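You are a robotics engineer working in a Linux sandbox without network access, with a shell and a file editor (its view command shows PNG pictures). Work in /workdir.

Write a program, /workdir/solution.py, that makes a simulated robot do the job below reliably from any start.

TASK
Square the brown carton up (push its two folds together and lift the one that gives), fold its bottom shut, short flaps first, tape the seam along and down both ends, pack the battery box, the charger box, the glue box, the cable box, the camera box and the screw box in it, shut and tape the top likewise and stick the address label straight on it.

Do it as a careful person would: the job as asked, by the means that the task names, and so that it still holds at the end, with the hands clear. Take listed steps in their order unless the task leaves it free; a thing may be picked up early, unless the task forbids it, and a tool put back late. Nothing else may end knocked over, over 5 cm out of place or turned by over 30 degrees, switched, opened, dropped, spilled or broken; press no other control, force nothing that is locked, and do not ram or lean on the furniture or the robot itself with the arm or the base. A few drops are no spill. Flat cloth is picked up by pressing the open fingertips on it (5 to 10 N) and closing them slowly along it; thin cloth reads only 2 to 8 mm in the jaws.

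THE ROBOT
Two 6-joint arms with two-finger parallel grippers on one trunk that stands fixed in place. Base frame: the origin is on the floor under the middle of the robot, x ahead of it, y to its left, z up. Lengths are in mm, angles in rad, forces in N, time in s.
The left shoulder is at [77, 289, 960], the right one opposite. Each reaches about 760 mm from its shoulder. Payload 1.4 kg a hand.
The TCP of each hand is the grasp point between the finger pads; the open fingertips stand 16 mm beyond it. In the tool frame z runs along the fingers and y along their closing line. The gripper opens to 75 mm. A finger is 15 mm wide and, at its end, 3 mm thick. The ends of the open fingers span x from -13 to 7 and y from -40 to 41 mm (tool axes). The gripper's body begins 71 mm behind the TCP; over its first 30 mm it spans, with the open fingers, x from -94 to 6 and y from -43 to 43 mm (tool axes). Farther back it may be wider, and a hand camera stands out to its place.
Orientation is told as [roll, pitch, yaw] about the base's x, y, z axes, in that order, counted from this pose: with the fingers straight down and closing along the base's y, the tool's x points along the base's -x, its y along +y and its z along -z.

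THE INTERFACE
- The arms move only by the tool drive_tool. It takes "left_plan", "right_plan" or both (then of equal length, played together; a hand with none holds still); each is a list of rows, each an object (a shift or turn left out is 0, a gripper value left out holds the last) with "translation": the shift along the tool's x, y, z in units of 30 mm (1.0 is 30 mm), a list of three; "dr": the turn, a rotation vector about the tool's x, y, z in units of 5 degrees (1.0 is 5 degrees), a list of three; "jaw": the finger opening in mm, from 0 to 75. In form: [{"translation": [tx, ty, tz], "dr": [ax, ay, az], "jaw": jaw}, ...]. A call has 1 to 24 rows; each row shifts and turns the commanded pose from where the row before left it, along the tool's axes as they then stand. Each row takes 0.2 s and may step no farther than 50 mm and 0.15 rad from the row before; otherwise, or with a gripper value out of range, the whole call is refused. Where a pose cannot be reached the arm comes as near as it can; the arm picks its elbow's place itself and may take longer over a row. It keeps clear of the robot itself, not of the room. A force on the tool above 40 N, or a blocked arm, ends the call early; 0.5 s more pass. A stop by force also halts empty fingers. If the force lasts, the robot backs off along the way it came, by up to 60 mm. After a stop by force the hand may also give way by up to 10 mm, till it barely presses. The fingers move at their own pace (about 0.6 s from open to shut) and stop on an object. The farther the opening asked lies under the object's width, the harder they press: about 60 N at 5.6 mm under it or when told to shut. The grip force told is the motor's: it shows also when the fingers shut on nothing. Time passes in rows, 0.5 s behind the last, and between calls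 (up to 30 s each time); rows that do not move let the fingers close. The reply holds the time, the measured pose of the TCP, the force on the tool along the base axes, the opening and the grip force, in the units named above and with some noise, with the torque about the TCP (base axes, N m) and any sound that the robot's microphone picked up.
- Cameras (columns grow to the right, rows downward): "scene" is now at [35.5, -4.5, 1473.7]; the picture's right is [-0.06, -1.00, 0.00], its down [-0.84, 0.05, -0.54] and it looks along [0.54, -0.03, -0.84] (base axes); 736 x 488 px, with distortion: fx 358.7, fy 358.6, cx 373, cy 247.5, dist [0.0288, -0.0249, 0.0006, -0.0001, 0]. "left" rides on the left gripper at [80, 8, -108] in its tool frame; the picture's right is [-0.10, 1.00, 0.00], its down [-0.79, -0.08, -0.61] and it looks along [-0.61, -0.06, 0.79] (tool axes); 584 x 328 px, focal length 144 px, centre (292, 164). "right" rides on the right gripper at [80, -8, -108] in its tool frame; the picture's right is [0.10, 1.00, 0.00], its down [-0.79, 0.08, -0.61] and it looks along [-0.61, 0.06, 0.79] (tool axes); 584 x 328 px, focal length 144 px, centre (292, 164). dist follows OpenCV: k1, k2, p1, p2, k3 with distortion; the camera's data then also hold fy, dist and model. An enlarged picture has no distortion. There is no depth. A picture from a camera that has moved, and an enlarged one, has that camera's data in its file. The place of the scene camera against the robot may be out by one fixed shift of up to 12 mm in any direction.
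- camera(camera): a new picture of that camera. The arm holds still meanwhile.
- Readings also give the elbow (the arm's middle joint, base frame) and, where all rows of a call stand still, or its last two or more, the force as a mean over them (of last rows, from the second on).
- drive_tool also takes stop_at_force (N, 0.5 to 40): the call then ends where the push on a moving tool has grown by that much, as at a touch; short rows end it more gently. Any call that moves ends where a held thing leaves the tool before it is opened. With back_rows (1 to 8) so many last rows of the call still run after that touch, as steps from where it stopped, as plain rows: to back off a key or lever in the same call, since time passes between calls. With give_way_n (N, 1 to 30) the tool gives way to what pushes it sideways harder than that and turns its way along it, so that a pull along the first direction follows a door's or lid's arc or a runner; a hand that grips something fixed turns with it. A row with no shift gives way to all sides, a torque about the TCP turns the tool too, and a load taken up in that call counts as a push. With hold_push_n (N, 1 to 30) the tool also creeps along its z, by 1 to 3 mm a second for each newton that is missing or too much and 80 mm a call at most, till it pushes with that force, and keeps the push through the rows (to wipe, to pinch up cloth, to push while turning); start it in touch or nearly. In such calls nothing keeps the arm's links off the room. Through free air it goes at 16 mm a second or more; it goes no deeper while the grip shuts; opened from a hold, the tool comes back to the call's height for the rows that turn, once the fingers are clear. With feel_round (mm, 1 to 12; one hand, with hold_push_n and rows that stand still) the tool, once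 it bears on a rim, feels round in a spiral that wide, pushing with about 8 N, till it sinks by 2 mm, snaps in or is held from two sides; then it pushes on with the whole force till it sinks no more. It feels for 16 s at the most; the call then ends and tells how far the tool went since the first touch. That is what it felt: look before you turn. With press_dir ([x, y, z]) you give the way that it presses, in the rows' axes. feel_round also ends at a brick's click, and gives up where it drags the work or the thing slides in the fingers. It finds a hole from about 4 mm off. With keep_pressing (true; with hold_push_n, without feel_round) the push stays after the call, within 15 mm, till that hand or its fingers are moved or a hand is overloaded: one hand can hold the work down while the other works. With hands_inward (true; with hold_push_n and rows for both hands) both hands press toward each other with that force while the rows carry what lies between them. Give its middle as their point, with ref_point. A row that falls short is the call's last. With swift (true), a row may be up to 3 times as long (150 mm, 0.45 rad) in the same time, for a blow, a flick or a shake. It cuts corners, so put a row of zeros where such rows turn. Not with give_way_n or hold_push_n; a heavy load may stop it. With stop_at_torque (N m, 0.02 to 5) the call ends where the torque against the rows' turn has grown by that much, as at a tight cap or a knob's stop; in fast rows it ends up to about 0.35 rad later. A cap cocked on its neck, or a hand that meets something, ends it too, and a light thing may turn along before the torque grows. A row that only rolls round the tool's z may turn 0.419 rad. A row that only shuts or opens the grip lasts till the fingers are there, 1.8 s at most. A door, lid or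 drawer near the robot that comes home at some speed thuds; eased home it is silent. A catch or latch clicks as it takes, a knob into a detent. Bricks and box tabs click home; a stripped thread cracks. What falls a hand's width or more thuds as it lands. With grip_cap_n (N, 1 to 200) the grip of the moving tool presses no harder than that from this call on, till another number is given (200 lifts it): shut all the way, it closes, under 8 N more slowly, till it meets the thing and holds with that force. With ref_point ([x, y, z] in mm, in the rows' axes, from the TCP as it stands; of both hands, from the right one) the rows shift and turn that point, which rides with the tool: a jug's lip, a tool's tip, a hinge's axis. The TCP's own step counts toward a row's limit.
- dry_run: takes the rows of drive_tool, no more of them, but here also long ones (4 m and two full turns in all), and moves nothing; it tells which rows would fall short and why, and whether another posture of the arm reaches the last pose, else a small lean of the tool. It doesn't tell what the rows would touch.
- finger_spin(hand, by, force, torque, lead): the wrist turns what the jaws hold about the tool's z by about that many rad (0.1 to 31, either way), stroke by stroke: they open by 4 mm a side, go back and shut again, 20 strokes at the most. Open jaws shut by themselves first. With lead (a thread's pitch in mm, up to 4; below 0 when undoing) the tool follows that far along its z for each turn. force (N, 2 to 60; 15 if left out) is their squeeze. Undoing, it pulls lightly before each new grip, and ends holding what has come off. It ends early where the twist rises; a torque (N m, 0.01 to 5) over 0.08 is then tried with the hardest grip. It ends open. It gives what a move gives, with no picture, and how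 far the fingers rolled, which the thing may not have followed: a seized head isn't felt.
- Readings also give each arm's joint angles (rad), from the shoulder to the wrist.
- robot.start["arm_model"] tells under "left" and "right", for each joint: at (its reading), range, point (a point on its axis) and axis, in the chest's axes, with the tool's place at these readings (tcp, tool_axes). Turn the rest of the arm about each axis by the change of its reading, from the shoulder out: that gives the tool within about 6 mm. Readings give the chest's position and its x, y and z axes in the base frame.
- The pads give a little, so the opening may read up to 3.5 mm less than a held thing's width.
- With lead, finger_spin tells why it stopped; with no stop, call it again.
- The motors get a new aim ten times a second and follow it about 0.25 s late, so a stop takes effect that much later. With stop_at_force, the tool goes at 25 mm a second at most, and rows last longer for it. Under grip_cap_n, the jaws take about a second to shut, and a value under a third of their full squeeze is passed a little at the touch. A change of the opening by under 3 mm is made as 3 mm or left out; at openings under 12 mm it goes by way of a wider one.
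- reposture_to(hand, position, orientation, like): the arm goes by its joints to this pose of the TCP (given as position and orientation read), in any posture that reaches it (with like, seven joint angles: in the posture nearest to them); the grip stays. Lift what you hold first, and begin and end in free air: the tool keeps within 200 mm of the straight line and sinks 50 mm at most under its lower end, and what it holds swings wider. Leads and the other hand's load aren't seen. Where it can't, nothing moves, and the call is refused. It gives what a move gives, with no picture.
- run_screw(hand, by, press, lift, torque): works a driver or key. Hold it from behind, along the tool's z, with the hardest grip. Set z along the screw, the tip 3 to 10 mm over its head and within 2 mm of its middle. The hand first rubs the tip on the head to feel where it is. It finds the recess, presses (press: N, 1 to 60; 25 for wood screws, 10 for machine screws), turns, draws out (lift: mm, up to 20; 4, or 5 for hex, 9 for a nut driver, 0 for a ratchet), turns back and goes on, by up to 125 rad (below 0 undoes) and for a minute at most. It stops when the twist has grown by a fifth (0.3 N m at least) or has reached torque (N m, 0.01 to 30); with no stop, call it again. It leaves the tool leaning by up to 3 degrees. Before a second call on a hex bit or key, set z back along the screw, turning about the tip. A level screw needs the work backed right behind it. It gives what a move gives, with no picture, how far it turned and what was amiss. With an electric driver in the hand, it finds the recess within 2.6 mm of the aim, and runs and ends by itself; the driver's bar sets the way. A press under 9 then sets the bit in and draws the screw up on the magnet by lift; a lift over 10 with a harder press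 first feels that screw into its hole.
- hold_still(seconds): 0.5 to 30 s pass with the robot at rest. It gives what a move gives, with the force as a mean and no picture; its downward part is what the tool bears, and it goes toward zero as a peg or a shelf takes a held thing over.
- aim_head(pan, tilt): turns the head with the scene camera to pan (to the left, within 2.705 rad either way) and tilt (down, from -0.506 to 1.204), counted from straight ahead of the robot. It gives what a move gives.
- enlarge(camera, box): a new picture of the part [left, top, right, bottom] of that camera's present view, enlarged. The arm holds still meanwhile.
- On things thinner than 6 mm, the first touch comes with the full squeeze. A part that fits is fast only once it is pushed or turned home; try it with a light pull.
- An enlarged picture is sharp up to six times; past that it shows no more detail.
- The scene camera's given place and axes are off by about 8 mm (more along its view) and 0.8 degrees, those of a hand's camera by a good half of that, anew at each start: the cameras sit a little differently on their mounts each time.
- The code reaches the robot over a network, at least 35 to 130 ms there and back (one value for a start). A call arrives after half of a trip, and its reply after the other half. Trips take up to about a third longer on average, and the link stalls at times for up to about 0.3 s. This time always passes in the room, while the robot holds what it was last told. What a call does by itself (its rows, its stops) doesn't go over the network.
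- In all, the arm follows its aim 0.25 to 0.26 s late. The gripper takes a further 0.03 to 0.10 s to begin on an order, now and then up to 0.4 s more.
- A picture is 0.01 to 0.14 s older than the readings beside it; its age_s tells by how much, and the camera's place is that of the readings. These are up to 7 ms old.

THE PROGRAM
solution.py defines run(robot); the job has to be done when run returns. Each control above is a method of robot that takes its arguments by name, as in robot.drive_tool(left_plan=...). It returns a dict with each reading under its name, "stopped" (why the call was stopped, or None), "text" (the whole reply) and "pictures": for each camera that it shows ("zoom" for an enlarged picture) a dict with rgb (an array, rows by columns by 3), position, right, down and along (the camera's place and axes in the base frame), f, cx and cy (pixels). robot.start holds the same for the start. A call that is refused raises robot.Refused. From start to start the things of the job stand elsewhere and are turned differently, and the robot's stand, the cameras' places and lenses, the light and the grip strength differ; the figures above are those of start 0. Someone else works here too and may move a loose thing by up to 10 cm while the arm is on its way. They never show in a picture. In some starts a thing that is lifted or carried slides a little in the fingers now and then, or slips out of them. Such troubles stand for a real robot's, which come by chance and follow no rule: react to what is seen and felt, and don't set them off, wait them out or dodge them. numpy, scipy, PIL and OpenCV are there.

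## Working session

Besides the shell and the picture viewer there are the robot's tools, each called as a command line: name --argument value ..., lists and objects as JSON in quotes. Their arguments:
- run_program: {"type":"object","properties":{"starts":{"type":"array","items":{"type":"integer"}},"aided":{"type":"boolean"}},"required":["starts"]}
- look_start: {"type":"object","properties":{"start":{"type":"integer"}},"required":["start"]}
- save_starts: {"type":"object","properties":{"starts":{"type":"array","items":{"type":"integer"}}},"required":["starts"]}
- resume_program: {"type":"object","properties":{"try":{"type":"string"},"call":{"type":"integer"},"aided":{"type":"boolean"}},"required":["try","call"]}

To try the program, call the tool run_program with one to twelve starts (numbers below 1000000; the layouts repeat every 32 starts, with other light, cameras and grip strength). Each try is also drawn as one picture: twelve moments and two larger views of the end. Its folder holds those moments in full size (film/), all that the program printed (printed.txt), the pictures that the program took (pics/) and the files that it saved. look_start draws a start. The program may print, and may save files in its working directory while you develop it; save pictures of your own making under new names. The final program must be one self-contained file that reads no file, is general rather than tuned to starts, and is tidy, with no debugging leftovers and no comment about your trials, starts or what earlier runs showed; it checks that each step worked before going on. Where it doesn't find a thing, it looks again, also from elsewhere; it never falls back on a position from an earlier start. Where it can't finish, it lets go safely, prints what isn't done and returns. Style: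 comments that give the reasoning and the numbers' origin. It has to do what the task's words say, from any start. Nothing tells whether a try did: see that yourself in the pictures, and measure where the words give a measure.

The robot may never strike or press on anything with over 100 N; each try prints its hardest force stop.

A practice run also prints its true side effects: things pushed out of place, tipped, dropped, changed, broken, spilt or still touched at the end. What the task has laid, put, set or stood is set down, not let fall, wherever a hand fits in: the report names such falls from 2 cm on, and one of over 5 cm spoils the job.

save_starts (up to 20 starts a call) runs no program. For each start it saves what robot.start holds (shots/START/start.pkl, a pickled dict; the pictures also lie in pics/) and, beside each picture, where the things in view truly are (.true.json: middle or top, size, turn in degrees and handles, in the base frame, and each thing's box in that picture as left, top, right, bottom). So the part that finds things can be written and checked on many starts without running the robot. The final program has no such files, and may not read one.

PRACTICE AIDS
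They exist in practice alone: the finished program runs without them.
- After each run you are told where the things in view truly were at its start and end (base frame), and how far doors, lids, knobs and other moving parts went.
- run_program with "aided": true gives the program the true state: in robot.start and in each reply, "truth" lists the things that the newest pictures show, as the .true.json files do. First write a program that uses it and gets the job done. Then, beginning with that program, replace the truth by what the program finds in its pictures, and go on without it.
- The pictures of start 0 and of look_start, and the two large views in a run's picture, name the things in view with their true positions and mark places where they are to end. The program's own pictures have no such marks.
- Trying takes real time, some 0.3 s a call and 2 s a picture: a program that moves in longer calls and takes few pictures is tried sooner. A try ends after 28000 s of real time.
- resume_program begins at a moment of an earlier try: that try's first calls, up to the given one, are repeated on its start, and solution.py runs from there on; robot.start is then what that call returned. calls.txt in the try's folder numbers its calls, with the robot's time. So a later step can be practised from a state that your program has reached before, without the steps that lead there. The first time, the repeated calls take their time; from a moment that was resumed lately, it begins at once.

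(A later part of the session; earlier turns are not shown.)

```bash
cd /workdir && cat src/room.py src/poses.py src/scene.py
```

```text
# ---------------------------------------------------------------- keeping clear

# A finger as balls (x, y from its pad, z, radius), then the gripper's body and the camera on its stalk.
FINGER_BALLS = np.array([(-8, 1, 12, 4), (2, 1, 12, 4), (-20, 3, -15, 6), (0, 3, -15, 6), (-55, 8, -55, 8), (-3, 8, -55, 8), (-35, 25, -55, 8)])
BODY_BALLS = np.array([(-44 + r * cos(a), 0.85 * r * sin(a), z, 12) for z, r in ((-81, 38), (-100, 38), (-135, 28), (-166, 25)) for a in range(0, 360, 45)]
                      + [(30, 0, -112, 10), (55, 0, -112, 10), (83, 0, -112, 22)])
# The robot's own stand and the post of its head, as far as the robot keeps its arms off them.
STAND = [(vec(0, 0, 429), np.eye(3), vec(158, 430, 429)), (vec(-60, 0, 1100), np.eye(3), vec(40, 40, 400))]
TABLE_TOP = vec(600, 0, TABLE - 50), np.eye(3), vec(420, 1100, 50)


def tip_at(point, R, tip=TIP):
    return point - R @ tip, R


def local(place, *point):
    """A point given ahead of and left of a place (x, y, yaw), and by its height over the floor."""
    return vec(place[0], place[1], 0) + turn(Z, place[2]) @ vec(*point)


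def cuboid(shape, K):
    """Middle, axes and half sizes of the block with these axes that holds the shape."""
    corners = np.vstack([points for _, points in shape]) @ K
    return K @ (corners.max(0) + corners.min(0)) / 2, K, np.ptp(corners, axis=0) / 2


def arm_balls(hand, pose, width, carried=EMPTY):
    """Balls (x, y, z, radius) that cover the hand, what it carries, and the arm."""
    finger = FINGER_BALLS + (0, width / 2, 0, 0)
    balls = np.vstack([finger, finger * (1, -1, 1, 1), BODY_BALLS, carried])
    balls[:, :3] = balls[:, :3] @ pose[1].T + pose[0]
    q = joints_for(hand, *pose)
    if q is None:
        return balls
    swung, fore = from_rotvec(-SIDE[hand] * q[0] * Z), q[1] + q[2] - FORE_BEND
    upper, forearm = (length * swung @ vec(math.sin(angle), 0, math.cos(angle)) for length, angle in ((UPPER, q[1]), (FORE, fore)))
    elbow, wrist = vec(60, 300 * SIDE[hand], 960) + 20 * swung @ X + upper, pose[0] - pose[1] @ TCP_FROM_WRIST
    links = [(*(elbow - upper * t), 50) for t in (0.25, 0.5, 0.75, 1)] + [(*(elbow + forearm * t), 50 - 10 * t) for t in (0, 0.25, 0.5, 0.75, 1)]
    # The wrist's motor juts out square to the last link.
    motor = np.cross(wrist - elbow - forearm, swung @ Y) / WRIST_LINK
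    return np.vstack([balls, links, (*wrist, 40), (*(wrist + 36 * motor), 30), (*(wrist + 66 * motor), 32)])


def gap(balls, blocks):
    """The least distance between any ball and any block; negative where they overlap."""
    least = 1000.0
    for middle, K, half in blocks:
        beyond = np.abs((balls[:, :3] - middle) @ K) - half
        least = min(least, (np.linalg.norm(np.maximum(beyond, 0), axis=1) + np.minimum(beyond.max(1), 0) - balls[:, 3]).min())
    return least


def gap_between(balls, others):
    return (np.linalg.norm(balls[:, None, :3] - others[:, :3], axis=2) - balls[:, 3:] - others[:, 3]).min()


def footprint(place, ahead, left):
    """Balls just over the table that fill these two ranges, ahead of and left of a place."""
    spans = [np.linspace(low + 10, high - 10, int((high - low) / 22) + 1) for low, high in (ahead, left)]
    points = np.array([(a, b, TABLE + 12) for a in spans[0] for b in spans[1]])
    return np.column_stack([points @ turn(Z, place[2]).T + vec(*place[:2], 0), np.full(len(points), 10.0)])


def best_of(options, rating):
    """The first option that is rated 1 or more, else the best one; and its rating."""
    best = (None, -math.inf)
    for option in options:
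        mark = rating(option)
        if mark > best[1]:
            best = option, mark
        if mark >= 1:
            break
    return best


def places_near(place, xs, ys, yaws):
    """A grid of places, those nearest to the given one first; a degree counts like 3 mm."""
    return sorted((vec(*option) for option in itertools.product(xs, ys, yaws)), key=lambda option: distance(option, place))


def distance(a, b):
    return math.hypot(a[0] - b[0], a[1] - b[1], 3 * wrap(a[2] - b[2]))


# ---------------------------------------------------------------- the hands' poses at the carton

def ledge_pose(place, ahead, height):
    """The left fingertip's corner at the near edge of the flat carton, leant so far that the rising flap misses
    it; leant more to the right where the carton is hard to reach."""
    return tip_at(local(place, ahead, -16, height), leaning(place[2], 34, -np.clip(25 - (place[1] + 150) / 4, 25, 45), 90), TIP_CORNER)


def lifting_pose(place, angle, table=TABLE + 2.5):
    """The right fingers as a wedge under the right fold; as that rises they move to the face of its wall."""
    R = leaning(place[2], 10, 40)
    at_fold = local(place, -35, -HALF_LONG - 172 * cos(angle), table + 2 + 172 * sin(angle)) + R[:, 2] * min(4 + angle, 25)
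    on_wall = local(place, -20, -HALF_LONG - 150 * cos(angle) - 8 * sin(angle), table + 2 + 150 * sin(angle) - 8 * cos(angle))
    return tip_at(at_fold + (on_wall - at_fold) * np.clip((angle - 60) / 30, 0, 1), R)


def poke_pose(hand, stop, lean, off=0.0):
    """A shut fingertip on an end wall. A stop is the point between the fingertips, the carton's yaw and how far it
    has been tipped; the lean is forward and inward."""
    (point, yaw, tipped), side = stop, SIDE[hand]
    return tip_at(point + turn(Z, yaw) @ Y * side * (HALF_LONG + 3 + off), leaning(yaw, lean[0] - tipped, -lean[1] * side))


def short_flap_pose(hand, place, top, angle, off=3.0):
    """A fingertip outside a short flap. Past 100 degrees it moves toward the crease and stands more upright,
    to stay clear of the end wall."""
    side, past = SIDE[hand], max(angle - 100, 0)
    arm = 68 - 0.3 * past
    point = local(place, 0, side * (HALF_LONG + 1 - arm * sin(angle) + off * cos(angle)), top - 4 + arm * cos(angle) + off * sin(angle))
    return tip_at(point, leaning(place[2], 5, -side * (28 - 0.3 * past), 90 * side))


def long_flap_pose(hand, place, top, angle, off=3.0):
    """The left fingertip outside the near long flap, the right one outside the far flap, leant as its reach needs."""
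    side, arm = SIDE[hand], 70 - 0.4 * max(angle - 50, 0)
    point = local(place, -side * (HALF_WIDE + 2 - arm * sin(angle) + off * cos(angle)), 20 * side, top - 1 + arm * cos(angle) + off * sin(angle))
    forward = 10 if hand == "left" else np.clip(6 + (math.hypot(place[0] + 25, place[1] + 280) - 450) / 2.5, 6, 24)
    return tip_at(point, leaning(place[2], forward, -45 * side, 90 * side))


def straddle_pose(place, top, above):
    """The open left fingers astride the seam, one on each long flap."""
    return tip_at(local(place, 0, 45, top + 1 + above), leaning(place[2], 0, -55, 90), TIP_CORNER)


def pin_pose(place, top, above):
    """The left fingertip on the far flap, beside the roller's track."""
    return tip_at(local(place, 66, 30, top + above), leaning(place[2] - 142, 52, 0, -90))


def taping_pose(place, held, along, height, pitch, aside=0.0):
    """The right hand level, across the seam, with the gun's head down and pitched toward the way it goes. The
    place given is the roller's; held is the gun's pose in the tool frame."""
    gun = tip_at(local(place, aside, along, height), leaning(place[2], 90, 0, pitch) @ TAPE_GRIP[1].T, ROLLER)
    return compose(gun, inverse(held))


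def gun_balls(held):
    balls = np.array([(*ROLL, 56), (*ROLLER, 14), (*(ROLL + ROLLER) / 2, 30), (-110, HANDLE_Y, 0, 17), (-142, HANDLE_Y, 0, 17)])
    return np.column_stack([balls[:, :3] @ held[1].T + held[0], balls[:, 3]])


def box_balls(name, held):
    length, width, height = BOXES[name]
    points = np.array([(x * (length - height) / 2, y * (width - height) / 2, height / 2) for x in (-1, 0, 1) for y in (-1, 1)])
    return np.column_stack([points @ held[1].T + held[0], np.full(6, height / 2)])


def hand_for(name):
    return "right" if name == "gun" else "left"


def frame_of(name, state):
    return on_table(state, GUN_HEIGHT if name == "gun" else TABLE)


def grasps_for(name, upright=False):
    """Tool poses in a thing's own frame, the plainest first. For packing only upright ones will do; they hold a
    box 8 mm off its middle, so that it lies in the middle of the carton when the hand does."""
    if name == "gun":
        return [TAPE_GRIP] + [(CARRY_GRIP[0], leaning(0, forward, 0)) for forward in (0, 15, 30, 40) if not upright]
    length, _, height = BOXES[name]
    leans = [(0, 0), (5, 0), (-5, 0)] if upright else [(f * s, side) for side in (0, 9, -9) for f in range(0, 51, 10) for s in (1, -1)]
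    yaws = (0, 180) if upright or length > 60 else (0, 180, 90, 270)
    return [tip_at(turn(Z, yaw) @ vec(8 * upright, 0, max(height - 15, 5 + 10 * abs(sin(forward)))), leaning(yaw, forward, side))
            for forward, side in leans for yaw in yaws]


def width_in(name, grasp):
    """How wide the thing is between the fingers."""
    return 21.0 if name == "gun" else BOXES[name][1 if abs(grasp[1][1, 1]) > 0.7 else 0]


# Where each box goes: how far ahead of the carton's middle, on which other box, and how far the hand leans for it
# to get its bulk past the wall. The ends stay free for the short flaps to swing in.
LANES = {"battery": (-3, (), 0), "charger": (54, (), 22), "glue": (-55, (), -18),
         "cable": (-3, ("battery",), 0), "camera": (50, ("charger",), 18), "screw": (-3, ("battery", "cable"), 0)}


def packing_pose(place, name, grasp):
    """The left hand lengthwise in the carton, camera to the left: only so does it fit in."""
    ahead, under, lean = LANES[name]
    height = TABLE + 2 * CARD + sum(BOXES[other][2] for other in under) + BOXES[name][1] / 2 * abs(sin(lean))
    K = turn(Z, place[2]) @ turn(Y, -lean) @ turn(Z, 90 if grasp[1][0, 0] > 0 else -90)
    return compose((local(place, ahead, 0, height), K), grasp)


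def entry_pose(place, lean):
    """A held box just over the open top flaps."""
    return tip_at(local(place, 0, -12, MIDDLE[3] + HALF_HIGH + FLAP + 42), leaning(place[2], lean * 2 / 3, -lean, 90))


def label_pose(place, along, height, roll, lean=55):
    """The left fingers slanting down toward the label, one over and one under it."""
    return tip_at(local(place, along, 0, height), leaning(place[2], lean, 0, roll))


def label_spot(place):
    """On the near long flap, long side along the seam, as the board shows it."""
    return vec(*local(place, -42, 0, 0)[:2], place[2] - 90)


def dab_pose(spot, along, across, above=0.0):
    """The right fingertip on the label."""
    return tip_at(local(spot, along, across, TOP[3] + above), leaning(spot[2], -25, 25))


def poke_point(place, tipped, offset):
    """The point between the fingertips: so far from the walls' middle toward the top flaps."""
    return local(place, 0, 0, MIDDLE[tipped]) + turn(Z, place[2]) @ turn(Y, 90 * tipped) @ X * offset


def moving_way(start, end, tipped):
    """Stops that lift the carton just off the table, held over its centre of mass, and set it down elsewhere."""
    a, b = (poke_point(place, tipped, (0, -10, 0, 18)[tipped]) for place in (start, end))
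    return [(a, start[2], 0)] + [(a + (b - a) * t + 7 * Z, start[2] + (end[2] - start[2]) * t, 0) for t in (0, 0.25, 0.5, 0.75, 1)] + [(b, end[2], 0)]


def tipping_way(start, end, tipped):
    """Stops that turn the carton a quarter round its centre of mass, its lowest edge 20 mm over the table."""
    offset = 13 if tipped else 0
    a, b = poke_point(start, tipped, offset), poke_point(end, tipped + 1, offset)
    way = [(a, start[2], 0)]
    for angle in range(0, 91, 15):
        point = a + (b - a) * angle / 90
        point[2] = TABLE + 20 + (a[2] - TABLE) * cos(angle) + (b[2] - TABLE) * sin(angle)
        way.append((point, start[2] + (end[2] - start[2]) * angle / 90, angle))
    return way + [(b - Z, end[2], 90)]


def flat_between(a, b, t):
    """The flat carton part of the way from one place to another, turning about its own middle."""
    start, end = local(a, 0, -HALF_WIDE, 0), local(b, 0, -HALF_WIDE, 0)
    yaw = a[2] + wrap(b[2] - a[2]) * t
    return vec(*local((*(start + (end - start) * t)[:2], yaw), 0, HALF_WIDE, 0)[:2], yaw)


def flat_footprint(place, left=HALF_LONG):
    return footprint(place, (-HALF_HIGH - FLAP, HALF_HIGH + FLAP), (-HALF_LONG - 2 * HALF_WIDE, left))


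# ---------------------------------------------------------------- what is where

# Here the arms are out of the scene camera's way.
REST = both(lambda hand: (vec(150, 540 * SIDE[hand], 1000), leaning(60 * SIDE[hand], 0, 0)))
# Pan and tilt of the head: the first shows the whole table, the others are for a second look.
HEAD = ((-0.15, 1.0), (0.2, 1.0), (-0.5, 0.95))
# Fingertip places and leanings from which the left hand looks at the table (mirrored for the right one).
# They turn every joint far enough to tell its zero from the others'.
SURVEY = (((330, 260, 900), (-20, 0, 0, 0)), ((400, 130, 880), (-30, 5, 0, -70)), ((400, 60, 900), (-35, 10, 0, 70)),
          ((430, -20, 900), (-45, 25, 25, 0)), ((350, 120, 900), (-30, 10, -35, 20)), ((450, 60, 930), (-40, 65, 0, 90)),
          ((280, 120, 900), (-45, -12, 0, -30)), ((400, 80, 900), (0, 20, -42, 0)))
# A thing counts as seen when this share of its outline lies on edges of the right colour.
SEEN = 0.5


class Scene:
    """What is known about the things on the table, and moves that keep clear of them."""

    def __init__(self, robot, arms):
        self.robot, self.arms, self.grey = robot, arms, {}
        self.world = {key: np.zeros(len(spread)) for key, spread in ERRORS.items()}
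        self.world.update({name: np.zeros(3) for name in ("gun", *BOXES)}, slip=np.zeros(6),
                          label=vec(0, 0, 0, LABEL_HEIGHT), carton=vec(0, 0, 0, 2, *[0] * 9))
        self.on_table, self.feeder, self.overview = set(), None, None

    def look(self, camera, box=None):
        if box is None:
            picture = self.robot.camera(camera=camera)["pictures"][camera]
        else:
            picture = self.robot.enlarge(camera=camera, box=box)["pictures"]["zoom"]
        view = View(picture, camera, self.arms.reply)
        # The cameras keep their exposure, so the table's grey is measured once.
        if camera not in self.grey:
            self.grey[camera] = view.table_grey(self.world)
        view.balance(self.grey[camera])
        return view

    def look_closer(self, *names):
        """An enlarged scene picture of these things, with 20 px to spare around them."""
        self.overview.q = both(lambda hand: read_joints(self.arms.reply, hand))
        corners = np.vstack([points for name in names for _, points in self.overview.shape(name, self.world)])
        pixels, size = self.overview.pixels(corners, self.world), vec(*self.overview.light.shape[::-1])
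        half = size / 2 * np.clip(((np.ptp(pixels, axis=0) + 40) / size).max(), 0.2, 1)
        middle = np.clip((pixels.min(0) + pixels.max(0)) / 2, half, size - half)
        return self.look("scene", [int(edge) for edge in (*(middle - half), *(middle + half))])

    def aim(self, pan, tilt):
        self.robot.aim_head(pan=pan, tilt=tilt)
        self.overview = self.look("scene")

    def locate(self, name, views, spread=(15, 15, 8), play=25):
        """Correct a thing's state from these views. False, with the state as it was, if it is not there."""
        before = self.world[name]
        if fit(self.world, views, [name], {name: spread}, (play, 10, 4)) > SEEN:
            return True
        self.world[name] = before
        return False

    def find(self, name, fresh=True):
        """Seek a flat thing on the whole table, if need be with the head turned elsewhere."""
        try:
            for k, aim in enumerate(HEAD):
                if fresh or k:
                    self.aim(*aim)
                place, score = search(self.overview, self.world, name, (self.on_table | {"board"}) - {name})
                self.world[name] = np.r_[place, self.world[name][3:]]
                if score > 0.3 and self.locate(name, [self.look_closer(name) if fresh or k else self.overview], (25, 25, 12), 40):
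                    self.on_table.add(name)
                    return
        finally:
            if k:
                self.aim(*HEAD[0])
        raise Failed(f"the {name} is not in sight")

    def turn_right_way_round(self, view):
        """The flat carton's upper layer has a dark slot 170 mm from its left fold and 240 from its right one."""
        state = self.world["carton"]

        def darkness(y):
            line = [[local(state, x, y + across, TABLE + 13) for across in range(-9, 10)] for x in (-120, -100, -80, 80, 100, 120)]
            return -np.nanmean(np.min(lookup(view.light, view.pixels(np.array(line), self.world)), axis=1))

        if darkness(-HALF_LONG) > darkness(HALF_LONG - 2 * HALF_WIDE):
            self.world["carton"] = np.r_[local(state, 0, -2 * HALF_WIDE, 0)[:2], wrap(state[2] + 180), state[3:]]

    def survey(self):
        """Find everything, then let both hands look at it: one fit of all the pictures gives the things' places
        together with the errors of the cameras and the arms."""
        world, marks = self.world, ["carton", *BOXES]
        self.rest()
        self.aim(*HEAD[0])
        world["table"] = find_table(self.overview, world)
        world["board"] = find_board(self.overview, world)
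        for name in ("gun", "carton", "label", *BOXES):
            self.find(name, fresh=False)
        self.feeder = world["label"][:3]
        views = [self.look_closer("carton", "gun"), self.look_closer("label", *BOXES)]
        self.turn_right_way_round(views[0])
        for hand in HANDS:
            own, mirror = [], vec(SIDE[hand], 1, SIDE[hand], SIDE[hand])
            for (x, y, z), lean in SURVEY:
                self.go(hand, tip_at(vec(x, y if hand == "left" else -y - 80, z), leaning(*mirror * lean)))
                own.append(self.look(hand))
            self.rest(hand)
            fit(world, own, marks + ["fingers"], {key: ERRORS[key] for key in (hand, hand + " camera")}, (40, 20, 10))
            views += own
        if fit(world, views, marks + ["fingers"], {**ERRORS, **dict.fromkeys(marks, (30, 30, 10))}, (8, 5, 3)) < 0.6:
            raise Failed("the cameras do not agree on where the things are")
        for hand in HANDS:
            self.arms.arm[hand].calibrate(world[hand])
        world["table"], world["board"] = find_table(self.overview, world), find_board(self.overview, world)
        if not (self.locate("gun", views[:1]) and self.locate("label", views[1:2])):
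            raise Failed("the tape gun or the label is not where it was first seen")
        self.feeder = world["label"][:3]

    def fixtures(self):
        """The blocks that stay: the board, made thick, and the feeder with the label that juts from it."""
        if self.feeder is None:
            return []
        middle, K, half = cuboid(shape_of("board", *self.world["board"]), turn(Z, self.world["board"][2]) @ turn(Y, BOARD_LEAN))
        return [(middle + 40 * K[:, 0], K, half + 40 * X), (local(self.feeder, 14, 0, TABLE + 38), turn(Z, self.feeder[2]), vec(72, 60, 38))]

    def block_of(self, name, state=None):
        state = self.world[name] if state is None else state
        if name in BOXES:
            return (*on_table(state, TABLE + BOXES[name][2] / 2), vec(*BOXES[name]) / 2)
        if name == "gun":
            return (*on_table(state, GUN_HEIGHT), vec(155, 64, 29))
        return cuboid(shape_of(name, *state), turn(Z, state[2]))

    def blocks(self, *but):
        return self.fixtures() + [self.block_of(name) for name in self.on_table - {"label", *but}]

    def room(self, hand, pose, blocks, push=(0, 0, 0), jaw=0.0, carried=None):
        """1 or more where a pose is well within reach and clear of the blocks, below 0 where it cannot be taken.
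        The robot tests its stand against the command, which lies beyond the pose by the bend of the joints."""
        arm = self.arms.arm[hand]
        q = arm.joints(*pose)
        if slack(q) < 0:
            return slack(q) / 0.1
        q = q + arm.bend(q, vec(*push))
        return min(slack(q) / 0.1, gap(arm_balls(hand, pose_for(hand, q), jaw), STAND) / 12,
                   gap(arm_balls(hand, pose, jaw, arm.carried if carried is None else carried), blocks) / 12)

    def go(self, hand, pose, jaw=None, but=()):
        """A free move: straight in the joints if that is clear, else raised, else drawn in toward the shoulder."""
        arms, arm = self.arms, self.arms.arm[hand]
        start, end, drawn_in = arm.q, arm.joints(*pose), arm.joints(*REST[hand])
        if slack(end) < 0:
            raise Failed(f"the {hand} hand cannot reach {np.round(pose[0])}")
        other = HANDS[hand == "left"]
        other_arm = arm_balls(other, arms.goal(other), arms.width(other), arms.arm[other].carried)
        blocks, width = self.blocks(*but) + STAND + [TABLE_TOP], max(arms.width(hand), jaw or 0)
        pace = 0.6 if len(arm.carried) else 1.0

        def raised(q, by):
            return np.clip(q + vec(0, -by, 0, by, 0, 0), np.minimum(q, LOW + 0.05), np.maximum(q, HIGH - 0.05))

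        def rating(route):
            path = [arm.goal] + arms.arc(hand, route, 0.6)
            gaps = np.array([min(gap(balls, blocks), gap_between(balls, other_arm) - 20)
                             for balls in (arm_balls(hand, step, width, arm.carried) for step in path)])
            # 20 mm are wanted, except near an end that has less itself.
            steps = np.arange(len(path))
            return 1.2 + (gaps - np.minimum(20, np.minimum(gaps[0] + 4 * steps, gaps[-1] + 4 * steps[::-1]))).min() / 10

        routes = [[start, end]] + [[start, raised(start, a), raised(end, b), end]
                                   for a, b in ((0, 0.15), (0.15, 0), (0.15, 0.15), (0, 0.3), (0.3, 0), (0.3, 0.3), (0.5, 0.5))]
        routes += [[start, raised(start, a), np.r_[start[0], drawn_in[1:]], np.r_[end[0], drawn_in[1:]], raised(end, a), end] for a in (0.2, 0.4)]
        route, mark = best_of(routes, rating)
        if mark < -1.5:
            raise Failed(f"the {hand} hand has no clear way to {np.round(pose[0])}")
        arm.trim[:] = 0
        arms.play({hand: arms.arc(hand, route, pace)}, jaw=None if jaw is None else {hand: jaw}, push={hand: np.zeros(3)})

    def rest(self, *hands):
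        for hand in hands or HANDS:
            if apart(self.arms.goal(hand), REST[hand])[0] > 30 or self.arms.width(hand) > 5:
                self.go(hand, REST[hand], jaw=0)

    def see_carton(self, *others):
        """Look at the standing carton. If it is not as expected, seek it at the middle of the brown patch, turned
        either way, and also in the other given states."""
        state = self.world["carton"]
        spread = (15, 15, 8, 6, *np.where(state[4:12] == 90, 3, 12))
        if self.locate("carton", [self.look_closer("carton")], spread):
            return
        self.aim(*HEAD[0])
        brown = patches(from_above(self.overview, self.world, self.overview.likeliest("card"), TABLE + 90) > 0.5, 150 ** 2)
        found = []
        for guess, turned in itertools.product((state, *others) if brown else (), range(-45, 46, 15)):
            trial = {**self.world, "carton": np.r_[brown[0].mean(0), guess[2] + turned, guess[3:]]}
            found.append((fit(trial, [self.overview], ["carton"], {"carton": (50, 50, 12, 25, *spread[4:])}, (60, 25, 10, 4)), trial["carton"]))
        self.world["carton"] = max(found, key=lambda pair: pair[0], default=(0, state))[1]
        if not self.locate("carton", [self.look_closer("carton")], spread):
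            self.world["carton"] = state
            raise Failed("the carton is not in sight as it should be")
```

```bash
cd /workdir && cat src/plan.py src/dbg.py
```

```text
# ---------------------------------------------------------------- where to work

LEDGE_PUSH = vec(2, 0, -10)
# Both arms reach a seam only when it runs slantwise, from far right to near left.
TAPING_YAW = 42.0


class Plan:
    """The work places. Each is the one nearest to a handy spot at which all the poses of its step are in reach and
    clear of the fixtures. keep_out is the space that the steps need, as balls; loose things must leave it."""

    def __init__(self, scene):
        self.scene, self.near = scene, scene.world["table"][0][0]
        self.fixtures, self.keep_out = scene.fixtures(), np.zeros((0, 4))
        flat, handy = scene.world["carton"][:3], vec(np.clip(self.near + 110, 400, 430), -50, 0)
        xs, ys = range(340, 461, 15), range(-5, -171, -15)
        self.tipping = self.choose(places_near(handy, xs, ys, [0]), self.tipping_needs)
        self.taping = self.choose(places_near(handy + (0, -30, TAPING_YAW), xs, ys, [TAPING_YAW]), self.taping_needs)
        self.packing = self.choose([self.tipping] + places_near(self.tipping, xs, ys, [0]), self.packing_needs)
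        options = places_near(flat, range(425, 561, 15), range(-60, -261, -20), (-8, 0, 8, 16))
        self.squaring = self.choose([flat] + options if abs(flat[2]) < 20 else options, self.squaring_needs)
        self.drag_route(flat)

    def choose(self, places, needs):
        """needs gives what the carton covers, a first rating and the poses, each with its push and its load."""
        best = -math.inf

        def rating(place):
            nonlocal best
            covered, mark, poses = needs(place)
            mark = min(mark, gap(covered, self.fixtures) / 12)
            for hand, pose, push, carried in poses if mark > best else ():
                mark = min(mark, self.scene.room(hand, pose, self.fixtures, push, carried=carried))
                if mark <= best:
                    break
            best = max(best, mark)
            return mark

        place, _ = best_of(places, rating)
        covered, _, poses = needs(place)
        self.keep_out = np.vstack([self.keep_out, covered, *(arm_balls(hand, pose, 0, carried) for hand, pose, _, carried in poses)])
        self.keep_out = self.keep_out[self.keep_out[:, 2] - self.keep_out[:, 3] < TABLE + 75]
        return place

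    def support(self, place, least):
        """The rating of a place that must be at least so far from the table's near edge."""
        return (place[0] - self.near - least) / 15

    def pokes(self, way, blocks):
        """For each hand the lean with which it can follow these stops, and the worse of the two ratings."""
        tips = way[-1][2] > 0
        leans = [(forward, inward) for inward in (42, 50, 58) for forward in ((70, 64, 76, 58) if tips else (40, 55, 25, 10))]

        def rating(hand, lean):
            mark = math.inf
            for stop, off in ((way[0], 40), (way[-1], 40), (way[0], 0), (way[len(way) // 2], 0), (way[-1], 0)):
                push = turn(Z, stop[1]) @ Y * -SIDE[hand] * (0 if off else 10)
                mark = min(mark, self.scene.room(hand, poke_pose(hand, stop, lean, off), blocks, push))
                if mark < -1:
                    break
            return mark

        found = both(lambda hand: best_of(leans, functools.partial(rating, hand)))
        return both(lambda hand: found[hand][0]), min(mark for _, mark in found.values())

    def poking(self, way):
        leans, _ = self.pokes(way, self.fixtures)
        for hand, stop, off in itertools.product(HANDS, (way[0], way[-1]), (0, 40)):
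            yield hand, poke_pose(hand, stop, leans[hand], off), turn(Z, stop[1]) @ Y * -SIDE[hand] * (0 if off else 10), EMPTY

    @staticmethod
    def folding(place, top):
        for hand in HANDS:
            for angle, off in ((0, 18), (90, 3)):
                for pose_of in (short_flap_pose, long_flap_pose):
                    yield hand, shifted(pose_of(hand, place, top, angle, off), (0 if angle else 35) * Z), (0, 0, 0), EMPTY

    def squaring_needs(self, place):
        def poses():
            yield "left", ledge_pose(place, -150, TABLE), (0, 0, -3), EMPTY
            yield "left", ledge_pose(place, -129, TABLE + CARD), LEDGE_PUSH, EMPTY
            for angle in (0, 30, 148):
                yield "right", lifting_pose(place, angle), (0, 0, 0), EMPTY
            yield "right", shifted(lifting_pose(place, 0), -20 * Y), (0, 0, 0), EMPTY
            yield from self.poking(moving_way(place, self.tipping, 0))
        return flat_footprint(place, HALF_LONG + 70), self.support(place, 150), poses()

    def tipping_needs(self, place):
        def poses():
            yield from self.folding(place, TOP[1])
            for tipped in (0, 1):
                yield from self.poking(tipping_way(place, place, tipped))
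        return footprint(place, (-148, 148), (-126, 126)), self.support(place, 50), poses()

    def taping_needs(self, place):
        held = gun_in_hand(np.zeros(6))

        def poses():
            for tipped, top in TOP.items():
                for along, up, pitch in ((-165, -55, 25), (-130, 12, 25), (135, 10, -55), (135, -54, -58), (180, -58, -25), (180, 55, -25)):
                    yield "right", taping_pose(place, held, along, top + up, pitch), (0, 0, 0), gun_balls(held)
                yield "left", straddle_pose(place, top, 0), (0, 0, -11), EMPTY
                yield "left", pin_pose(place, top, 0), (0, 0, -11), EMPTY
                yield from self.poking(moving_way(self.tipping, place, tipped))
        # The robot keeps its arms 30 mm farther apart than their balls need.
        pinning = arm_balls("left", pin_pose(place, TOP[1], 0), 0)
        between = min(gap_between(pinning, arm_balls("right", taping_pose(place, held, along, TOP[1] + up, pitch), 22))
                      for along, up, pitch in ((150, 10, -55), (150, -54, -58), (195, 55, -25))) - 30
        covered = np.vstack([footprint((*place[:2], yaw), (-92, 92), (-126, 140)) for yaw in (0, place[2] / 2, place[2])])
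        return covered, min(self.support(place, 65), between / 12), poses()

    def packing_needs(self, place):
        def poses():
            yield from self.folding(place, TOP[3])
            yield "left", entry_pose(place, 24), (0, 0, 0), EMPTY
            for name in BOXES:
                yield "left", packing_pose(place, name, grasps_for(name, upright=True)[0]), (0, 0, 0), EMPTY
        return footprint(place, (-92, 92), (-126, 126)), self.support(place, 40), poses()

    def label_grasp(self, place):
        """The roll and lean with which the left hand gets at the label past the shut carton, and their rating."""
        label, carton = self.scene.world["label"], (*on_table(place, MIDDLE[3]), vec(HALF_WIDE, HALF_LONG, HALF_HIGH) + CARD)
        return best_of([(roll, lean) for lean in (55, 65, 45, 75) for roll in (90, -90)], lambda grasp: min(
            *(self.scene.room("left", label_pose(label, along, LABEL_HEIGHT, *grasp), [carton], jaw=26) for along in (-95, LABEL_GRIP)),
            *(self.scene.room("left", label_pose(label_spot(place), along, TOP[3] + up, grasp[0]), []) for along, up in ((-11, 110), (-85, 8)))))

    def labelling_needs(self, place):
        def poses():
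            yield "right", dab_pose(label_spot(place), -42, 22), (0, 0, -4), EMPTY
            yield "right", dab_pose(label_spot(place), 42, 22, 40), (0, 0, 0), EMPTY
            yield from self.poking(moving_way(self.taping, place, 3))
        return footprint(place, (-92, 92), (-126, 126)), min(self.support(place, 65), self.label_grasp(place)[1]), poses()

    def drag_route(self, start):
        """Where the flat carton is dragged to: straight to the squaring place, or by way of one other."""
        end, blocks = self.squaring, self.fixtures + STAND
        if distance(start, end) < 1:
            return []
        least = min(10, *(gap(flat_footprint(place), blocks) for place in (start, end)))

        def swept(stops):
            return [flat_between(a, b, t) for a, b in zip([start] + stops, stops) for t in np.linspace(0, 1, 2 + int(distance(a, b) / 30))]

        def rating(stops):
            return min(min(1.3 + (gap(flat_footprint(place), blocks) - least) / 10, (local(place, 0, -HALF_WIDE, 0)[0] - self.near - 80) / 15)
                       for place in swept(stops))

        halfway = flat_between(start, end, 0.5)
        detours = places_near(halfway, halfway[0] + np.arange(-90, 31, 30), halfway[1] + np.arange(-120, 61, 30), (start[2], halfway[2], end[2]))
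        stops, _ = best_of([[end]] + [[via, end] for via in detours], rating)
        self.keep_out = np.vstack([self.keep_out, *map(flat_footprint, swept(stops))])
        return stops

    def grasp_room(self, name, state, grasp, blocks):
        """The rating of a grasp on a thing at this place, with the fingers open, and of the pose above it."""
        hand, pose = hand_for(name), compose(frame_of(name, state), grasp)
        jaw = width_in(name, grasp) + 14
        mark = self.scene.room(hand, pose, blocks, jaw=jaw, carried=EMPTY)
        return mark if mark < -1 else min(mark, self.scene.room(hand, shifted(pose, 55 * Z), blocks, jaw=jaw, carried=EMPTY))

    def out_of_the_way(self, name, state):
        """The rating of a place for a box or the gun: outside the work, and handy when its turn comes."""
        mark = gap(self.keep_out, [self.scene.block_of(name, state)]) / 8
        if mark < 0:
            return mark - 2
        standing = (*on_table(self.packing, TABLE + 95), vec(HALF_WIDE + 8, HALF_LONG + 8, 95))
        blocks = self.scene.blocks(name, "carton") + [standing]
        return min(mark, 0.5 + best_of(grasps_for(name, upright=True), lambda grasp: self.grasp_room(name, state, grasp, blocks))[1])

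    def parking(self, name, grasp):
        """The best place for a thing that will be held with this grasp, and its rating."""
        (near, right), (_, left) = self.scene.world["table"]
        state, others = self.scene.world[name], self.scene.blocks(name)
        if name == "gun":
            options = places_near(state, np.arange(near + 60, 600, 25), np.arange(max(right + 110, -760), -380, 25), range(20, 71, 10))
        else:
            # Filling up from the near left corner leaves the most room for the rest.
            corner = vec(near, min(left, 480), 0)
            options = places_near(corner, np.arange(near + 35, 560, 15), np.arange(corner[1] - 30, 0, -15), [0])
            options = [option + (0, 0, yaw) for option in options for yaw in (0, 180, -90, 90, -45, 135)]

        def rating(option):
            middle, K, half = self.scene.block_of(name, option)
            extent = np.abs(K) @ half
            mark = 1.0 if name == "gun" else min(option[0] - extent[0] - near, left - option[1] - extent[1]) / 8
            if mark >= 0:
                mark = min(mark, (gap(footprint(option, (-half[0], half[0]), (-half[1], half[1])), others) - 12) / 10)
            if mark >= 0:
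                mark = min(mark, self.grasp_room(name, option, grasp, others))
            return mark - 5 if mark < 0 else min(mark, self.out_of_the_way(name, option))

        return best_of(options, rating)


# ======== development logging (never part of the final file)
import copy, pickle, time, traceback
np.set_printoptions(precision=1, suppress=True, linewidth=250)
LOGF = open('log.txt', 'w'); REC = {'views': {}, 'fits': [], 'states': []}; TRUTH = {}; NOW = {'n': 0, 't': 0, 'depth': 0}
def log(*a):
    print(f"[{NOW['n']:3d} {NOW['t']:4.0f}]" + ' ' * NOW['depth'], *a, file=LOGF, flush=True)
class Spy:
    def __init__(s, robot): s._r = robot; s.start = robot.start; s.Refused = robot.Refused
    def __getattr__(s, name):
        f = getattr(s._r, name)
        def g(**k):
            r = f(**k); NOW['n'] += 1; NOW['t'] = r.get('t', NOW['t'])
            for t in r.get('truth', []): TRUTH[t['name'].replace('brown carton ', '')] = dict(t, n=NOW['n'])
            return r
        return g
def true_of(name):
    if name == 'carton':
        s = ''
        if 'inside' in TRUTH: s += f"inside {TRUTH['inside'].get('top')} {TRUTH['inside'].get('yaw')} "
        for k, t in TRUTH.items():
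            if 'now' in t and t['n'] == NOW['n'] and k != 'back wall': s += ''.join(w[0] for w in k.replace(' flap', '').split()) + f"={t['now']:.0f} "
        return s
    t = TRUTH.get({'gun': 'red tape gun', 'slip': 'red tape gun', 'label': 'address label'}.get(name, name + ' box'))
    return t and f"{t.get('centre')} {t.get('yaw')} tilt {t.get('tilt')} @{t['n']}"
_look = Scene.look
def look(self, camera, box=None):
    v = _look(self, camera, box); v.n = NOW['n']
    REC['views'][v.n] = {k: x for k, x in vars(v).items() if k not in ('rgb', 'light', 'tint', 'matches')}; REC['grey'] = self.grey
    return v
Scene.look = look
_fit = fit
def fit(world, views, names, free, plays):
    before = copy.deepcopy(world); t0 = time.process_time(); share = _fit(world, views, names, free, plays)
    REC['fits'].append((NOW['n'], before, [v.n for v in views], names, free, plays, share, copy.deepcopy(world)))
    if len(names) == 1: log(f'FIT {names[0]} {share:.2f}', [v.n for v in views], world[names[0]], '| true', true_of(names[0]))
    else: log(f'FIT {share:.2f} cpu {time.process_time() - t0:.1f}', {k: world[k] for k in free if k in ERRORS})
    return share
WATCH = []
def true_roller(arms):
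    g = TRUTH['red tape gun']; p, R = arms.pose('right'); c = np.array(g['centre']); d = unit(c - g['handles'][0]); z = -R[:, 2]; z = unit(z - d * (z @ d))
    gx = from_rotvec(-z * math.atan2(18, 93.5)) @ d
    return c + 141.5 * gx - 50.5 * np.cross(z, gx), gx
def watch_carton(arms): return '| ' + true_of('carton')
def watch_roller(arms):
    t = TRUTH['inside']; K = turn(Z, wrap(t['yaw'], 180) + 90); p, gx = true_roller(arms); g = K.T @ gx
    return f"| roller {np.round(K.T @ (p - t['top'])).astype(int)} g{math.degrees(math.atan2(g[1], -g[2])):.0f} skew{math.degrees(g[0]):.0f} in {t['top']} {t['yaw']}"
_send = Arms.send
def send(self, commands, jaw, options):
    try: _send(self, commands, jaw, options)
    finally:
        r = self.reply
        log(f'm{len(commands) - 1}', *(f"{h[0]}:{np.round(self.spot(h)).astype(int)} lag{np.round(self.lag(h)).astype(int)} P{np.round(self.arm[h].push).astype(int)} w{self.width(h):.0f}" for h in commands[0]),
            r['stopped'] or '', *(v for k, v in r.items() if 'sound' in k or 'heard' in k or 'reach' in k), *(w(self) for w in WATCH))
Arms.send = send
def traced(name, f):
    def g(self, *a, **k):
        log('>', name, *(x for x in a if isinstance(x, (str, int)) or (isinstance(x, np.ndarray) and x.size < 5))); NOW['depth'] += 1
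        try: return f(self, *a, **k)
        except Exception as e:
            log('EXC', name, repr(e)); raise
        finally: NOW['depth'] -= 1
    return g
for _n in ('look_round make_room take put park slide_flat hold_ledge square_once carry fold_short_flaps crease_long_flaps see_gun_in_hand shut_long_flaps lay_tape tape pack '
           'take_label stick_label return_gun back_off').split():
    if hasattr(Job, _n): setattr(Job, _n, traced(_n, getattr(Job, _n)))
STOP_AFTER = None
_attempt = Job.attempt
def attempt(self, name, step):
    log('=====', name)
    REC['states'].append((NOW['n'], name, pickle.dumps((self.world, {h: vars(a) for h, a in self.arms.arm.items()}, self.scene.on_table, self.scene.feeder, self.scene.grey,
                                                        self.held, self.packed, self.gun_home, self.plan and {k: v for k, v in vars(self.plan).items() if k != 'scene'}))))
    try: ok = _attempt(self, name, step)
    except Exception:
        log(traceback.format_exc()); print(traceback.format_exc()[-700:]); ok = False
    if name == 'look round' and ok:
        REC['world'] = copy.deepcopy(self.world); p = self.plan
        log('PLAN', p.tipping, p.taping, p.packing, p.squaring, 'table', self.world['table'].ravel(), 'board', self.world['board'])
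        for k in ('carton', 'gun', 'label', *BOXES): log(k, self.world[k][:3], true_of(k))
    pickle.dump(REC, open('rec.pkl', 'wb'))
    return ok and name != STOP_AFTER
Job.attempt = attempt
OLD = None
_steps = Job.steps
def steps(self):
    s = _steps(self)
    if not OLD: return s
    import base64
    world, arm, self.scene.on_table, self.scene.feeder, self.scene.grey, self.held, self.packed, self.gun_home, plan = pickle.loads(base64.b64decode(OLD[2]))
    self.world.update(world); self.plan = Plan.__new__(Plan); vars(self.plan).update(plan, scene=self.scene)
    for h in HANDS:
        vars(self.arms.arm[h]).update(arm[h]); log(h, 'off', apart(self.arms.pose(h), self.arms.goal(h)))
    self.scene.aim(*HEAD[0])
    return s[[name for name, _ in s].index(OLD[1]):]
Job.steps = steps
_run = run
def run(robot):
    _run(Spy(robot))
```

```bash
cd /workdir && sed -n 1,330p src/job.py
```

```text
# ---------------------------------------------------------------- the job

class Job:
    def __init__(self, robot):
        self.robot, self.arms = robot, Arms(robot)
        self.scene = Scene(robot, self.arms)
        self.world, self.plan = self.scene.world, None
        self.held, self.packed, self.gun_home = {}, set(), None

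    @property
    def carton(self):
        return self.world["carton"]

    @property
    def tipped(self):
        return round(self.carton[TIPPED])

    def expect(self, entries, values):
        """Note what a move should have done to the carton, so that the next look seeks it there."""
        state = self.carton.copy()
        state[entries] = values
        self.world["carton"] = state

    def flaps(self, short):
        """The entries of the state for the short or the long flaps that are uppermost."""
        return np.array([0, 2]) + (4 if self.tipped == 1 else 8) + (0 if short else 1)

    def check_carton(self, *others):
        self.scene.rest(*(hand for hand in HANDS if hand not in self.held))
        self.scene.see_carton(*others)

    # ---- taking and putting

    def holds(self, hand):
        """Whether the hand still has its load; a lost one is forgotten."""
        if hand in self.held and self.held[hand][0] != "label" and self.arms.width(hand) < 10:
            print(f"the {self.held[hand][0]} has slipped out")
            self.forget(hand)
        return hand in self.held

    def forget(self, hand):
        arm = self.arms.arm[hand]
        arm.load, arm.point, arm.carried = (0.0, np.zeros(3)), TIP, EMPTY
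        self.held.pop(hand, None)

    def note_grip(self, hand, name, grasp):
        arm, held = self.arms.arm[hand], inverse(grasp)
        self.held[hand] = name, grasp
        self.scene.on_table.discard(name)
        if name == "gun":
            arm.load, arm.carried = (GUN_WEIGHT, held[0] + held[1] @ GUN_BALANCE), gun_balls(held)
        else:
            arm.carried = box_balls(name, held)

    def best_grasp(self, name, grasps):
        blocks = self.scene.blocks(name)
        return best_of(grasps, lambda grasp: self.plan.grasp_room(name, self.world[name], grasp, blocks))

    def take(self, name, grasp):
        """Pick a thing up. False if it has been moved, so that the grasp must be chosen anew."""
        arms, scene, hand = self.arms, self.scene, hand_for(name)
        planned, width = compose(frame_of(name, self.world[name]), grasp), width_in(name, grasp)
        jaw = best_of((width + 24, width + 14), lambda jaw: 2 * scene.room(hand, planned, scene.blocks(name), jaw=jaw))[0]
        scene.go(hand, shifted(planned, 55 * Z), jaw=min(jaw, 75))
        if not scene.locate(name, [scene.look(hand)], play=15):
            scene.rest(hand)
            scene.find(name)
            return False
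        pose = compose(frame_of(name, self.world[name]), grasp)
        if np.any(np.array(apart(pose, planned)) > (12, 8)):
            return False
        arms.line(hand, shifted(pose, 28 * Z), step=15)
        arms.settle(hand, tries=3)
        arms.line(hand, pose, step=8)
        arms.settle(hand, within=2, tries=1)
        arms.grip(hand, 0, grip_cap_n=200 if name == "gun" else 40)
        if not 10 < arms.grip(hand, 0) < width + 8:
            arms.grip(hand, min(jaw, 75))
            arms.shift(hand, 55 * Z, step=15)
            raise Failed(f"the fingers did not close on the {name}")
        self.note_grip(hand, name, grasp)
        arms.shift(hand, 55 * Z, step=12)
        return self.holds(hand)

    def lower(self, hand, pose):
        """The last 10 mm and 2 more, so that the load stands before the fingers open."""
        arms = self.arms
        arms.line(hand, shifted(pose, 10 * Z), step=12)
        arms.settle(hand, within=2, tries=2)
        arms.line(hand, shifted(pose, -2 * Z), step=4)
        if not self.holds(hand):
            raise Failed("the load was lost on the way")
        self.forget(hand)

    def put(self, hand, place):
        name, grasp = self.held[hand]
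        pose = compose(frame_of(name, place), grasp)
        self.scene.go(hand, shifted(pose, 55 * Z))
        self.lower(hand, pose)
        self.arms.grip(hand, min(self.arms.width(hand) + 16, 75), grip_cap_n=200)
        self.world[name] = np.array(place[:3])
        self.scene.on_table.add(name)
        self.arms.shift(hand, 55 * Z, step=15)
        self.scene.locate(name, [self.scene.look(hand)], play=15)

    def refind(self, name):
        """Seek a thing that is neither in a hand nor known to be on the table."""
        if name not in self.scene.on_table and not self.holds(hand_for(name)):
            self.scene.rest()
            self.scene.find(name)

    def park(self, name):
        """Move a box or the gun out of the way of the work, to where it can be taken upright."""
        hand = hand_for(name)
        for _ in range(4):
            self.refind(name)
            if self.holds(hand):
                break
            grasps, blocks = grasps_for(name), self.scene.blocks(name)
            marks = [min(self.plan.grasp_room(name, self.world[name], grasp, blocks), 0.6) for grasp in grasps]
            likely = [grasps[k] for k in np.argsort(np.negative(marks), kind="stable")[:4] if marks[k] > -0.5]
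            if not likely:
                raise Failed(f"the {name} lies out of reach")
            self.take(name, best_of(likely, lambda grasp: 0.5 + self.plan.parking(name, grasp)[1])[0])
        else:
            raise Failed(f"the {name} could not be picked up")
        self.put(hand, self.plan.parking(*self.held[hand])[0])

    def fetch(self, name):
        """Take a box or the gun with the upright grasp that its use needs."""
        for _ in range(5):
            self.refind(name)
            if self.holds(hand_for(name)):
                return
            grasp, mark = self.best_grasp(name, grasps_for(name, upright=True))
            if mark < 0.1:
                self.park(name)
            else:
                self.take(name, grasp)
        raise Failed(f"the {name} could not be picked up")

    # ---- getting ready

    def look_round(self):
        self.scene.survey()
        self.plan, self.gun_home = Plan(self.scene), self.world["gun"].copy()

    def make_room(self):
        """Things in the way go first, the leftmost before the others; those that are only hemmed in may be free then."""
        for hand, (name, _) in list(self.held.items()):
            self.park(name)
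        for limit in (-1.9, 0.6):
            for name in sorted(("gun", *BOXES), key=lambda name: -self.world[name][1]):
                self.refind(name)
                if self.plan.out_of_the_way(name, self.world[name]) < limit:
                    self.park(name)

    def see_flat(self):
        self.scene.rest()
        if not self.scene.locate("carton", [self.scene.look_closer("carton")], play=40):
            self.scene.find("carton")
            self.scene.turn_right_way_round(self.scene.look_closer("carton"))

    def slide_flat(self, end):
        """Two fingertips press on the flat carton, 4 N each, and take it along."""
        arms, start = self.arms, self.carton[:3]
        across, blocks = turn(Z, -(start[2] + wrap(end[2] - start[2]) / 2)) @ Y, self.scene.blocks("carton")

        def poses(hand, option):
            spot = vec(0, -HALF_WIDE, TABLE + 2 * CARD) + SIDE[hand] * option[0] * across
            way = [local(flat_between(start, end, t), *spot) for t in np.linspace(0, 1, 5)]
            facing = heading(way[2] - vec(60, 300 * SIDE[hand], 0))
            return [tip_at(point, leaning(facing, option[1], 0, 60 * SIDE[hand])) for point in way]

        def rating(hand, option):
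            return min(self.scene.room(hand, pose, blocks, (0, 0, -4)) for pose in poses(hand, option)[::2])

        spreads = (150, 110) if abs(across[1]) > 0.8 else (110,)
        ways = both(lambda hand: poses(hand, best_of(itertools.product(spreads, (15, 30, 45, 0, 55)), functools.partial(rating, hand))[0]))
        for hand in HANDS:
            self.scene.go(hand, shifted(ways[hand][0], 35 * Z), jaw=0)
        arms.together(lambda hand: shifted(ways[hand][0], 12 * Z), step=12)
        arms.together(lambda hand: ways[hand][0], lambda hand: -4 * Z, step=4)
        slip = both(lambda hand: (arms.spot(hand) - arms.spot(hand, ways[hand][0])) * (1, 1, 0))
        arms.follow(both(lambda hand: [shifted(pose, slip[hand]) for pose in ways[hand][1:]]), step=8)
        for _ in range(2):
            # Friction holds the soft arms back: they go on by what they lack.
            lack = both(lambda hand: (arms.spot(hand, ways[hand][-1]) + slip[hand] - arms.spot(hand)) * (1, 1, 0))
            arms.together(lambda hand: shifted(arms.goal(hand), 0.8 * lack[hand]), step=6)
        arms.together(lambda hand: shifted(arms.goal(hand), -arms.lag(hand) * (1, 1, 0)))
        arms.together(lambda hand: shifted(arms.goal(hand), 35 * Z), lambda hand: 0 * Z, step=9)
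        self.expect(slice(3), end)

    def lay_ready(self):
        """Drag the flat carton to the squaring place, 30 degrees at most at a time."""
        self.see_flat()
        stops = self.plan.drag_route(self.carton[:3]) if distance(self.carton, self.plan.squaring) > 12 else []
        for stop in stops:
            for _ in range(8):
                if distance(self.carton, stop) < (12 if stop is stops[-1] else 25):
                    break
                self.slide_flat(flat_between(self.carton, stop, 30 / max(30, abs(wrap(stop[2] - self.carton[2])))))
                self.see_flat()
            else:
                raise Failed("the flat carton does not follow the fingers")

    # ---- squaring up

    def hold_ledge(self):
        """The lower layer's flap juts 4 mm beyond the upper one's, with a gap between them: the left fingertip feels
        for the table, goes into that gap and holds the lower layer down."""
        arms, scene = self.arms, self.scene
        arms.arm["left"].point = TIP_CORNER
        scene.go("left", ledge_pose(self.carton, -150, TABLE + 30), jaw=0, but=["carton"] if self.carton[WALLS] < 10 else ())
        if not scene.locate("carton", [scene.look("left")], (4, 4, 1), play=10):
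            raise Failed("the carton is not where it was")
        place = self.carton[:3]
        arms.line("left", ledge_pose(place, -150, TABLE + 10), step=10)
        arms.settle("left")
        arms.line("left", ledge_pose(place, -150, TABLE - 5), step=4)
        table = arms.spot("left")[2]
        for ahead in (-146, -129):
            arms.line("left", ledge_pose(place, ahead, table + 6), step=4)
            arms.settle("left", within=1, tries=3)
        arms.line("left", ledge_pose(place, -129, table + 3), push=turn(Z, place[2]) @ LEDGE_PUSH, rows=5)

    def raise_wall(self, place, angles, table, force=1.5):
        push = turn(Z, place[2]) @ vec(0, sin(angles[-1] + 30), cos(angles[-1])) * force
        self.arms.follow({"right": [lifting_pose(place, angle, table) for angle in angles]}, push={"right": push}, step=6)

    def square_once(self):
        arms, scene, table = self.arms, self.scene, TABLE + 2.5
        self.hold_ledge()
        place, walls, K = self.carton[:3], self.carton[WALLS], turn(Z, self.carton[2])
        if walls < 25:
            beside = shifted(lifting_pose(place, 0), -K @ Y * 17)
            scene.go("right", shifted(beside, 30 * Z), jaw=0, but=["carton"])
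            arms.line("right", shifted(beside, 10 * Z), step=10)
            arms.settle("right", within=2, tries=2)
            arms.line("right", shifted(beside, -3 * Z), push=-4 * Z, step=4)
            table = arms.spot("right")[2]
            arms.line("right", tip_at(local(place, -35, -286, table), beside[1]), push=K @ vec(0, 5, -4), step=3)
            self.raise_wall(place, (3, 6, 10), table, 3)
            self.raise_wall(place, (15, 20, 30, 40), table)
            self.expect(WALLS, 38)
            if not scene.locate("carton", [scene.look_closer("carton")], (8, 8, 3, 10)) or self.carton[WALLS] < 20:
                self.raise_wall(place, (30, 20, 10, 3), table, 0)
                self.expect(WALLS, 2)
                raise Failed("the right fold did not give")
            walls = 40
        else:
            walls = max(walls - 25, 20)
            scene.go("right", shifted(lifting_pose(place, walls), -K @ Y * 40), jaw=0, but=["carton"])
        # The creases spring back by a third, and less the longer they are held: so the walls go as far as they can.
        self.raise_wall(place, np.linspace(walls, 90, 6), table)
        self.raise_wall(place, (105, 120, 135, 148), table)
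        arms.hold(8)
        self.raise_wall(place, (135, 120, 105, 90, 75, 60), table, 0)
        arms.shift("right", K @ vec(0, -50, 20))
        arms.line("left", arms.goal("left"), push=0 * Z, rows=3)
        arms.shift("left", K @ vec(-20, 0, 35), step=10)
        self.expect(WALLS, 88)

    def square_up(self):
        for _ in range(4):
            if self.carton[WALLS] < 25:
                self.expect(WALLS, 2)
                self.lay_ready()
            self.square_once()
            self.arms.arm["left"].point = TIP
            self.check_carton(*(np.r_[self.carton[:3], walls, self.carton[4:]] for walls in (55, 5)))
            if self.carton[WALLS] > 85:
                return
        raise Failed("the walls spring back")

    # ---- moving the carton

    def carry(self, way_from):
        """Both fingertips squeeze the end walls with 10 N and take the carton through the stops that way_from gives."""
        arms, way = self.arms, way_from(self.carton)
        leans, mark = self.plan.pokes(way, self.scene.blocks("carton"))
        if mark < -0.6:
            raise Failed("the hands cannot get at the carton's ends")

        def go(stop, off=0.0, squeeze=0.0, lift=0.0, **options):
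            arms.together(lambda hand: poke_pose(hand, stop, leans[hand], off),
                          lambda hand: turn(Z, stop[1]) @ Y * -SIDE[hand] * squeeze + lift * Z, **options)

        for hand in HANDS:
            self.scene.go(hand, poke_pose(hand, way[0], leans[hand], 40), jaw=0)
        if not self.scene.locate("carton", [self.scene.look(hand) for hand in HANDS], (8, 8, 3, 3), play=15):
            raise Failed("the carton is not where it was")
        way = way_from(self.carton)
        go(way[0], 17)
        arms.settle(*HANDS, within=2, tries=2)
        go(way[0], 2, step=5)
        go(way[0], squeeze=10, rows=4)
        if abs(np.linalg.norm(arms.spot("left") - arms.spot("right")) - 2 * (HALF_LONG + CARD)) > 15:
            raise Failed("the fingertips are not on the end walls")
        lift = (1.5 + 0.8 * len(self.packed)) / 2
        for stop in way[1:]:
            go(stop, squeeze=10, lift=0 if stop is way[-1] else lift, step=10, swing=3)
        go(way[-1], rows=4)
        go(way[-1], 40, step=8)

    def move_to(self, place):
        for _ in range(3):
            if distance(self.carton, place) < 14:
                return
            self.carry(lambda start: moving_way(start, place, self.tipped))
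            self.expect(slice(3), place)
            self.check_carton()
        raise Failed("the carton does not go where it should")

    def tip_till(self, tipped):
        self.check_carton()
        for _ in range(5):
            if self.tipped == tipped:
                return
            self.move_to(self.plan.tipping)
            before = self.carton
            self.carry(lambda start: tipping_way(start, self.plan.tipping, self.tipped))
            self.expect([0, 1, 2, TIPPED], (*self.plan.tipping, self.tipped + 1))
            self.check_carton(before)
        raise Failed("the carton does not tip over")

    # ---- flaps
```

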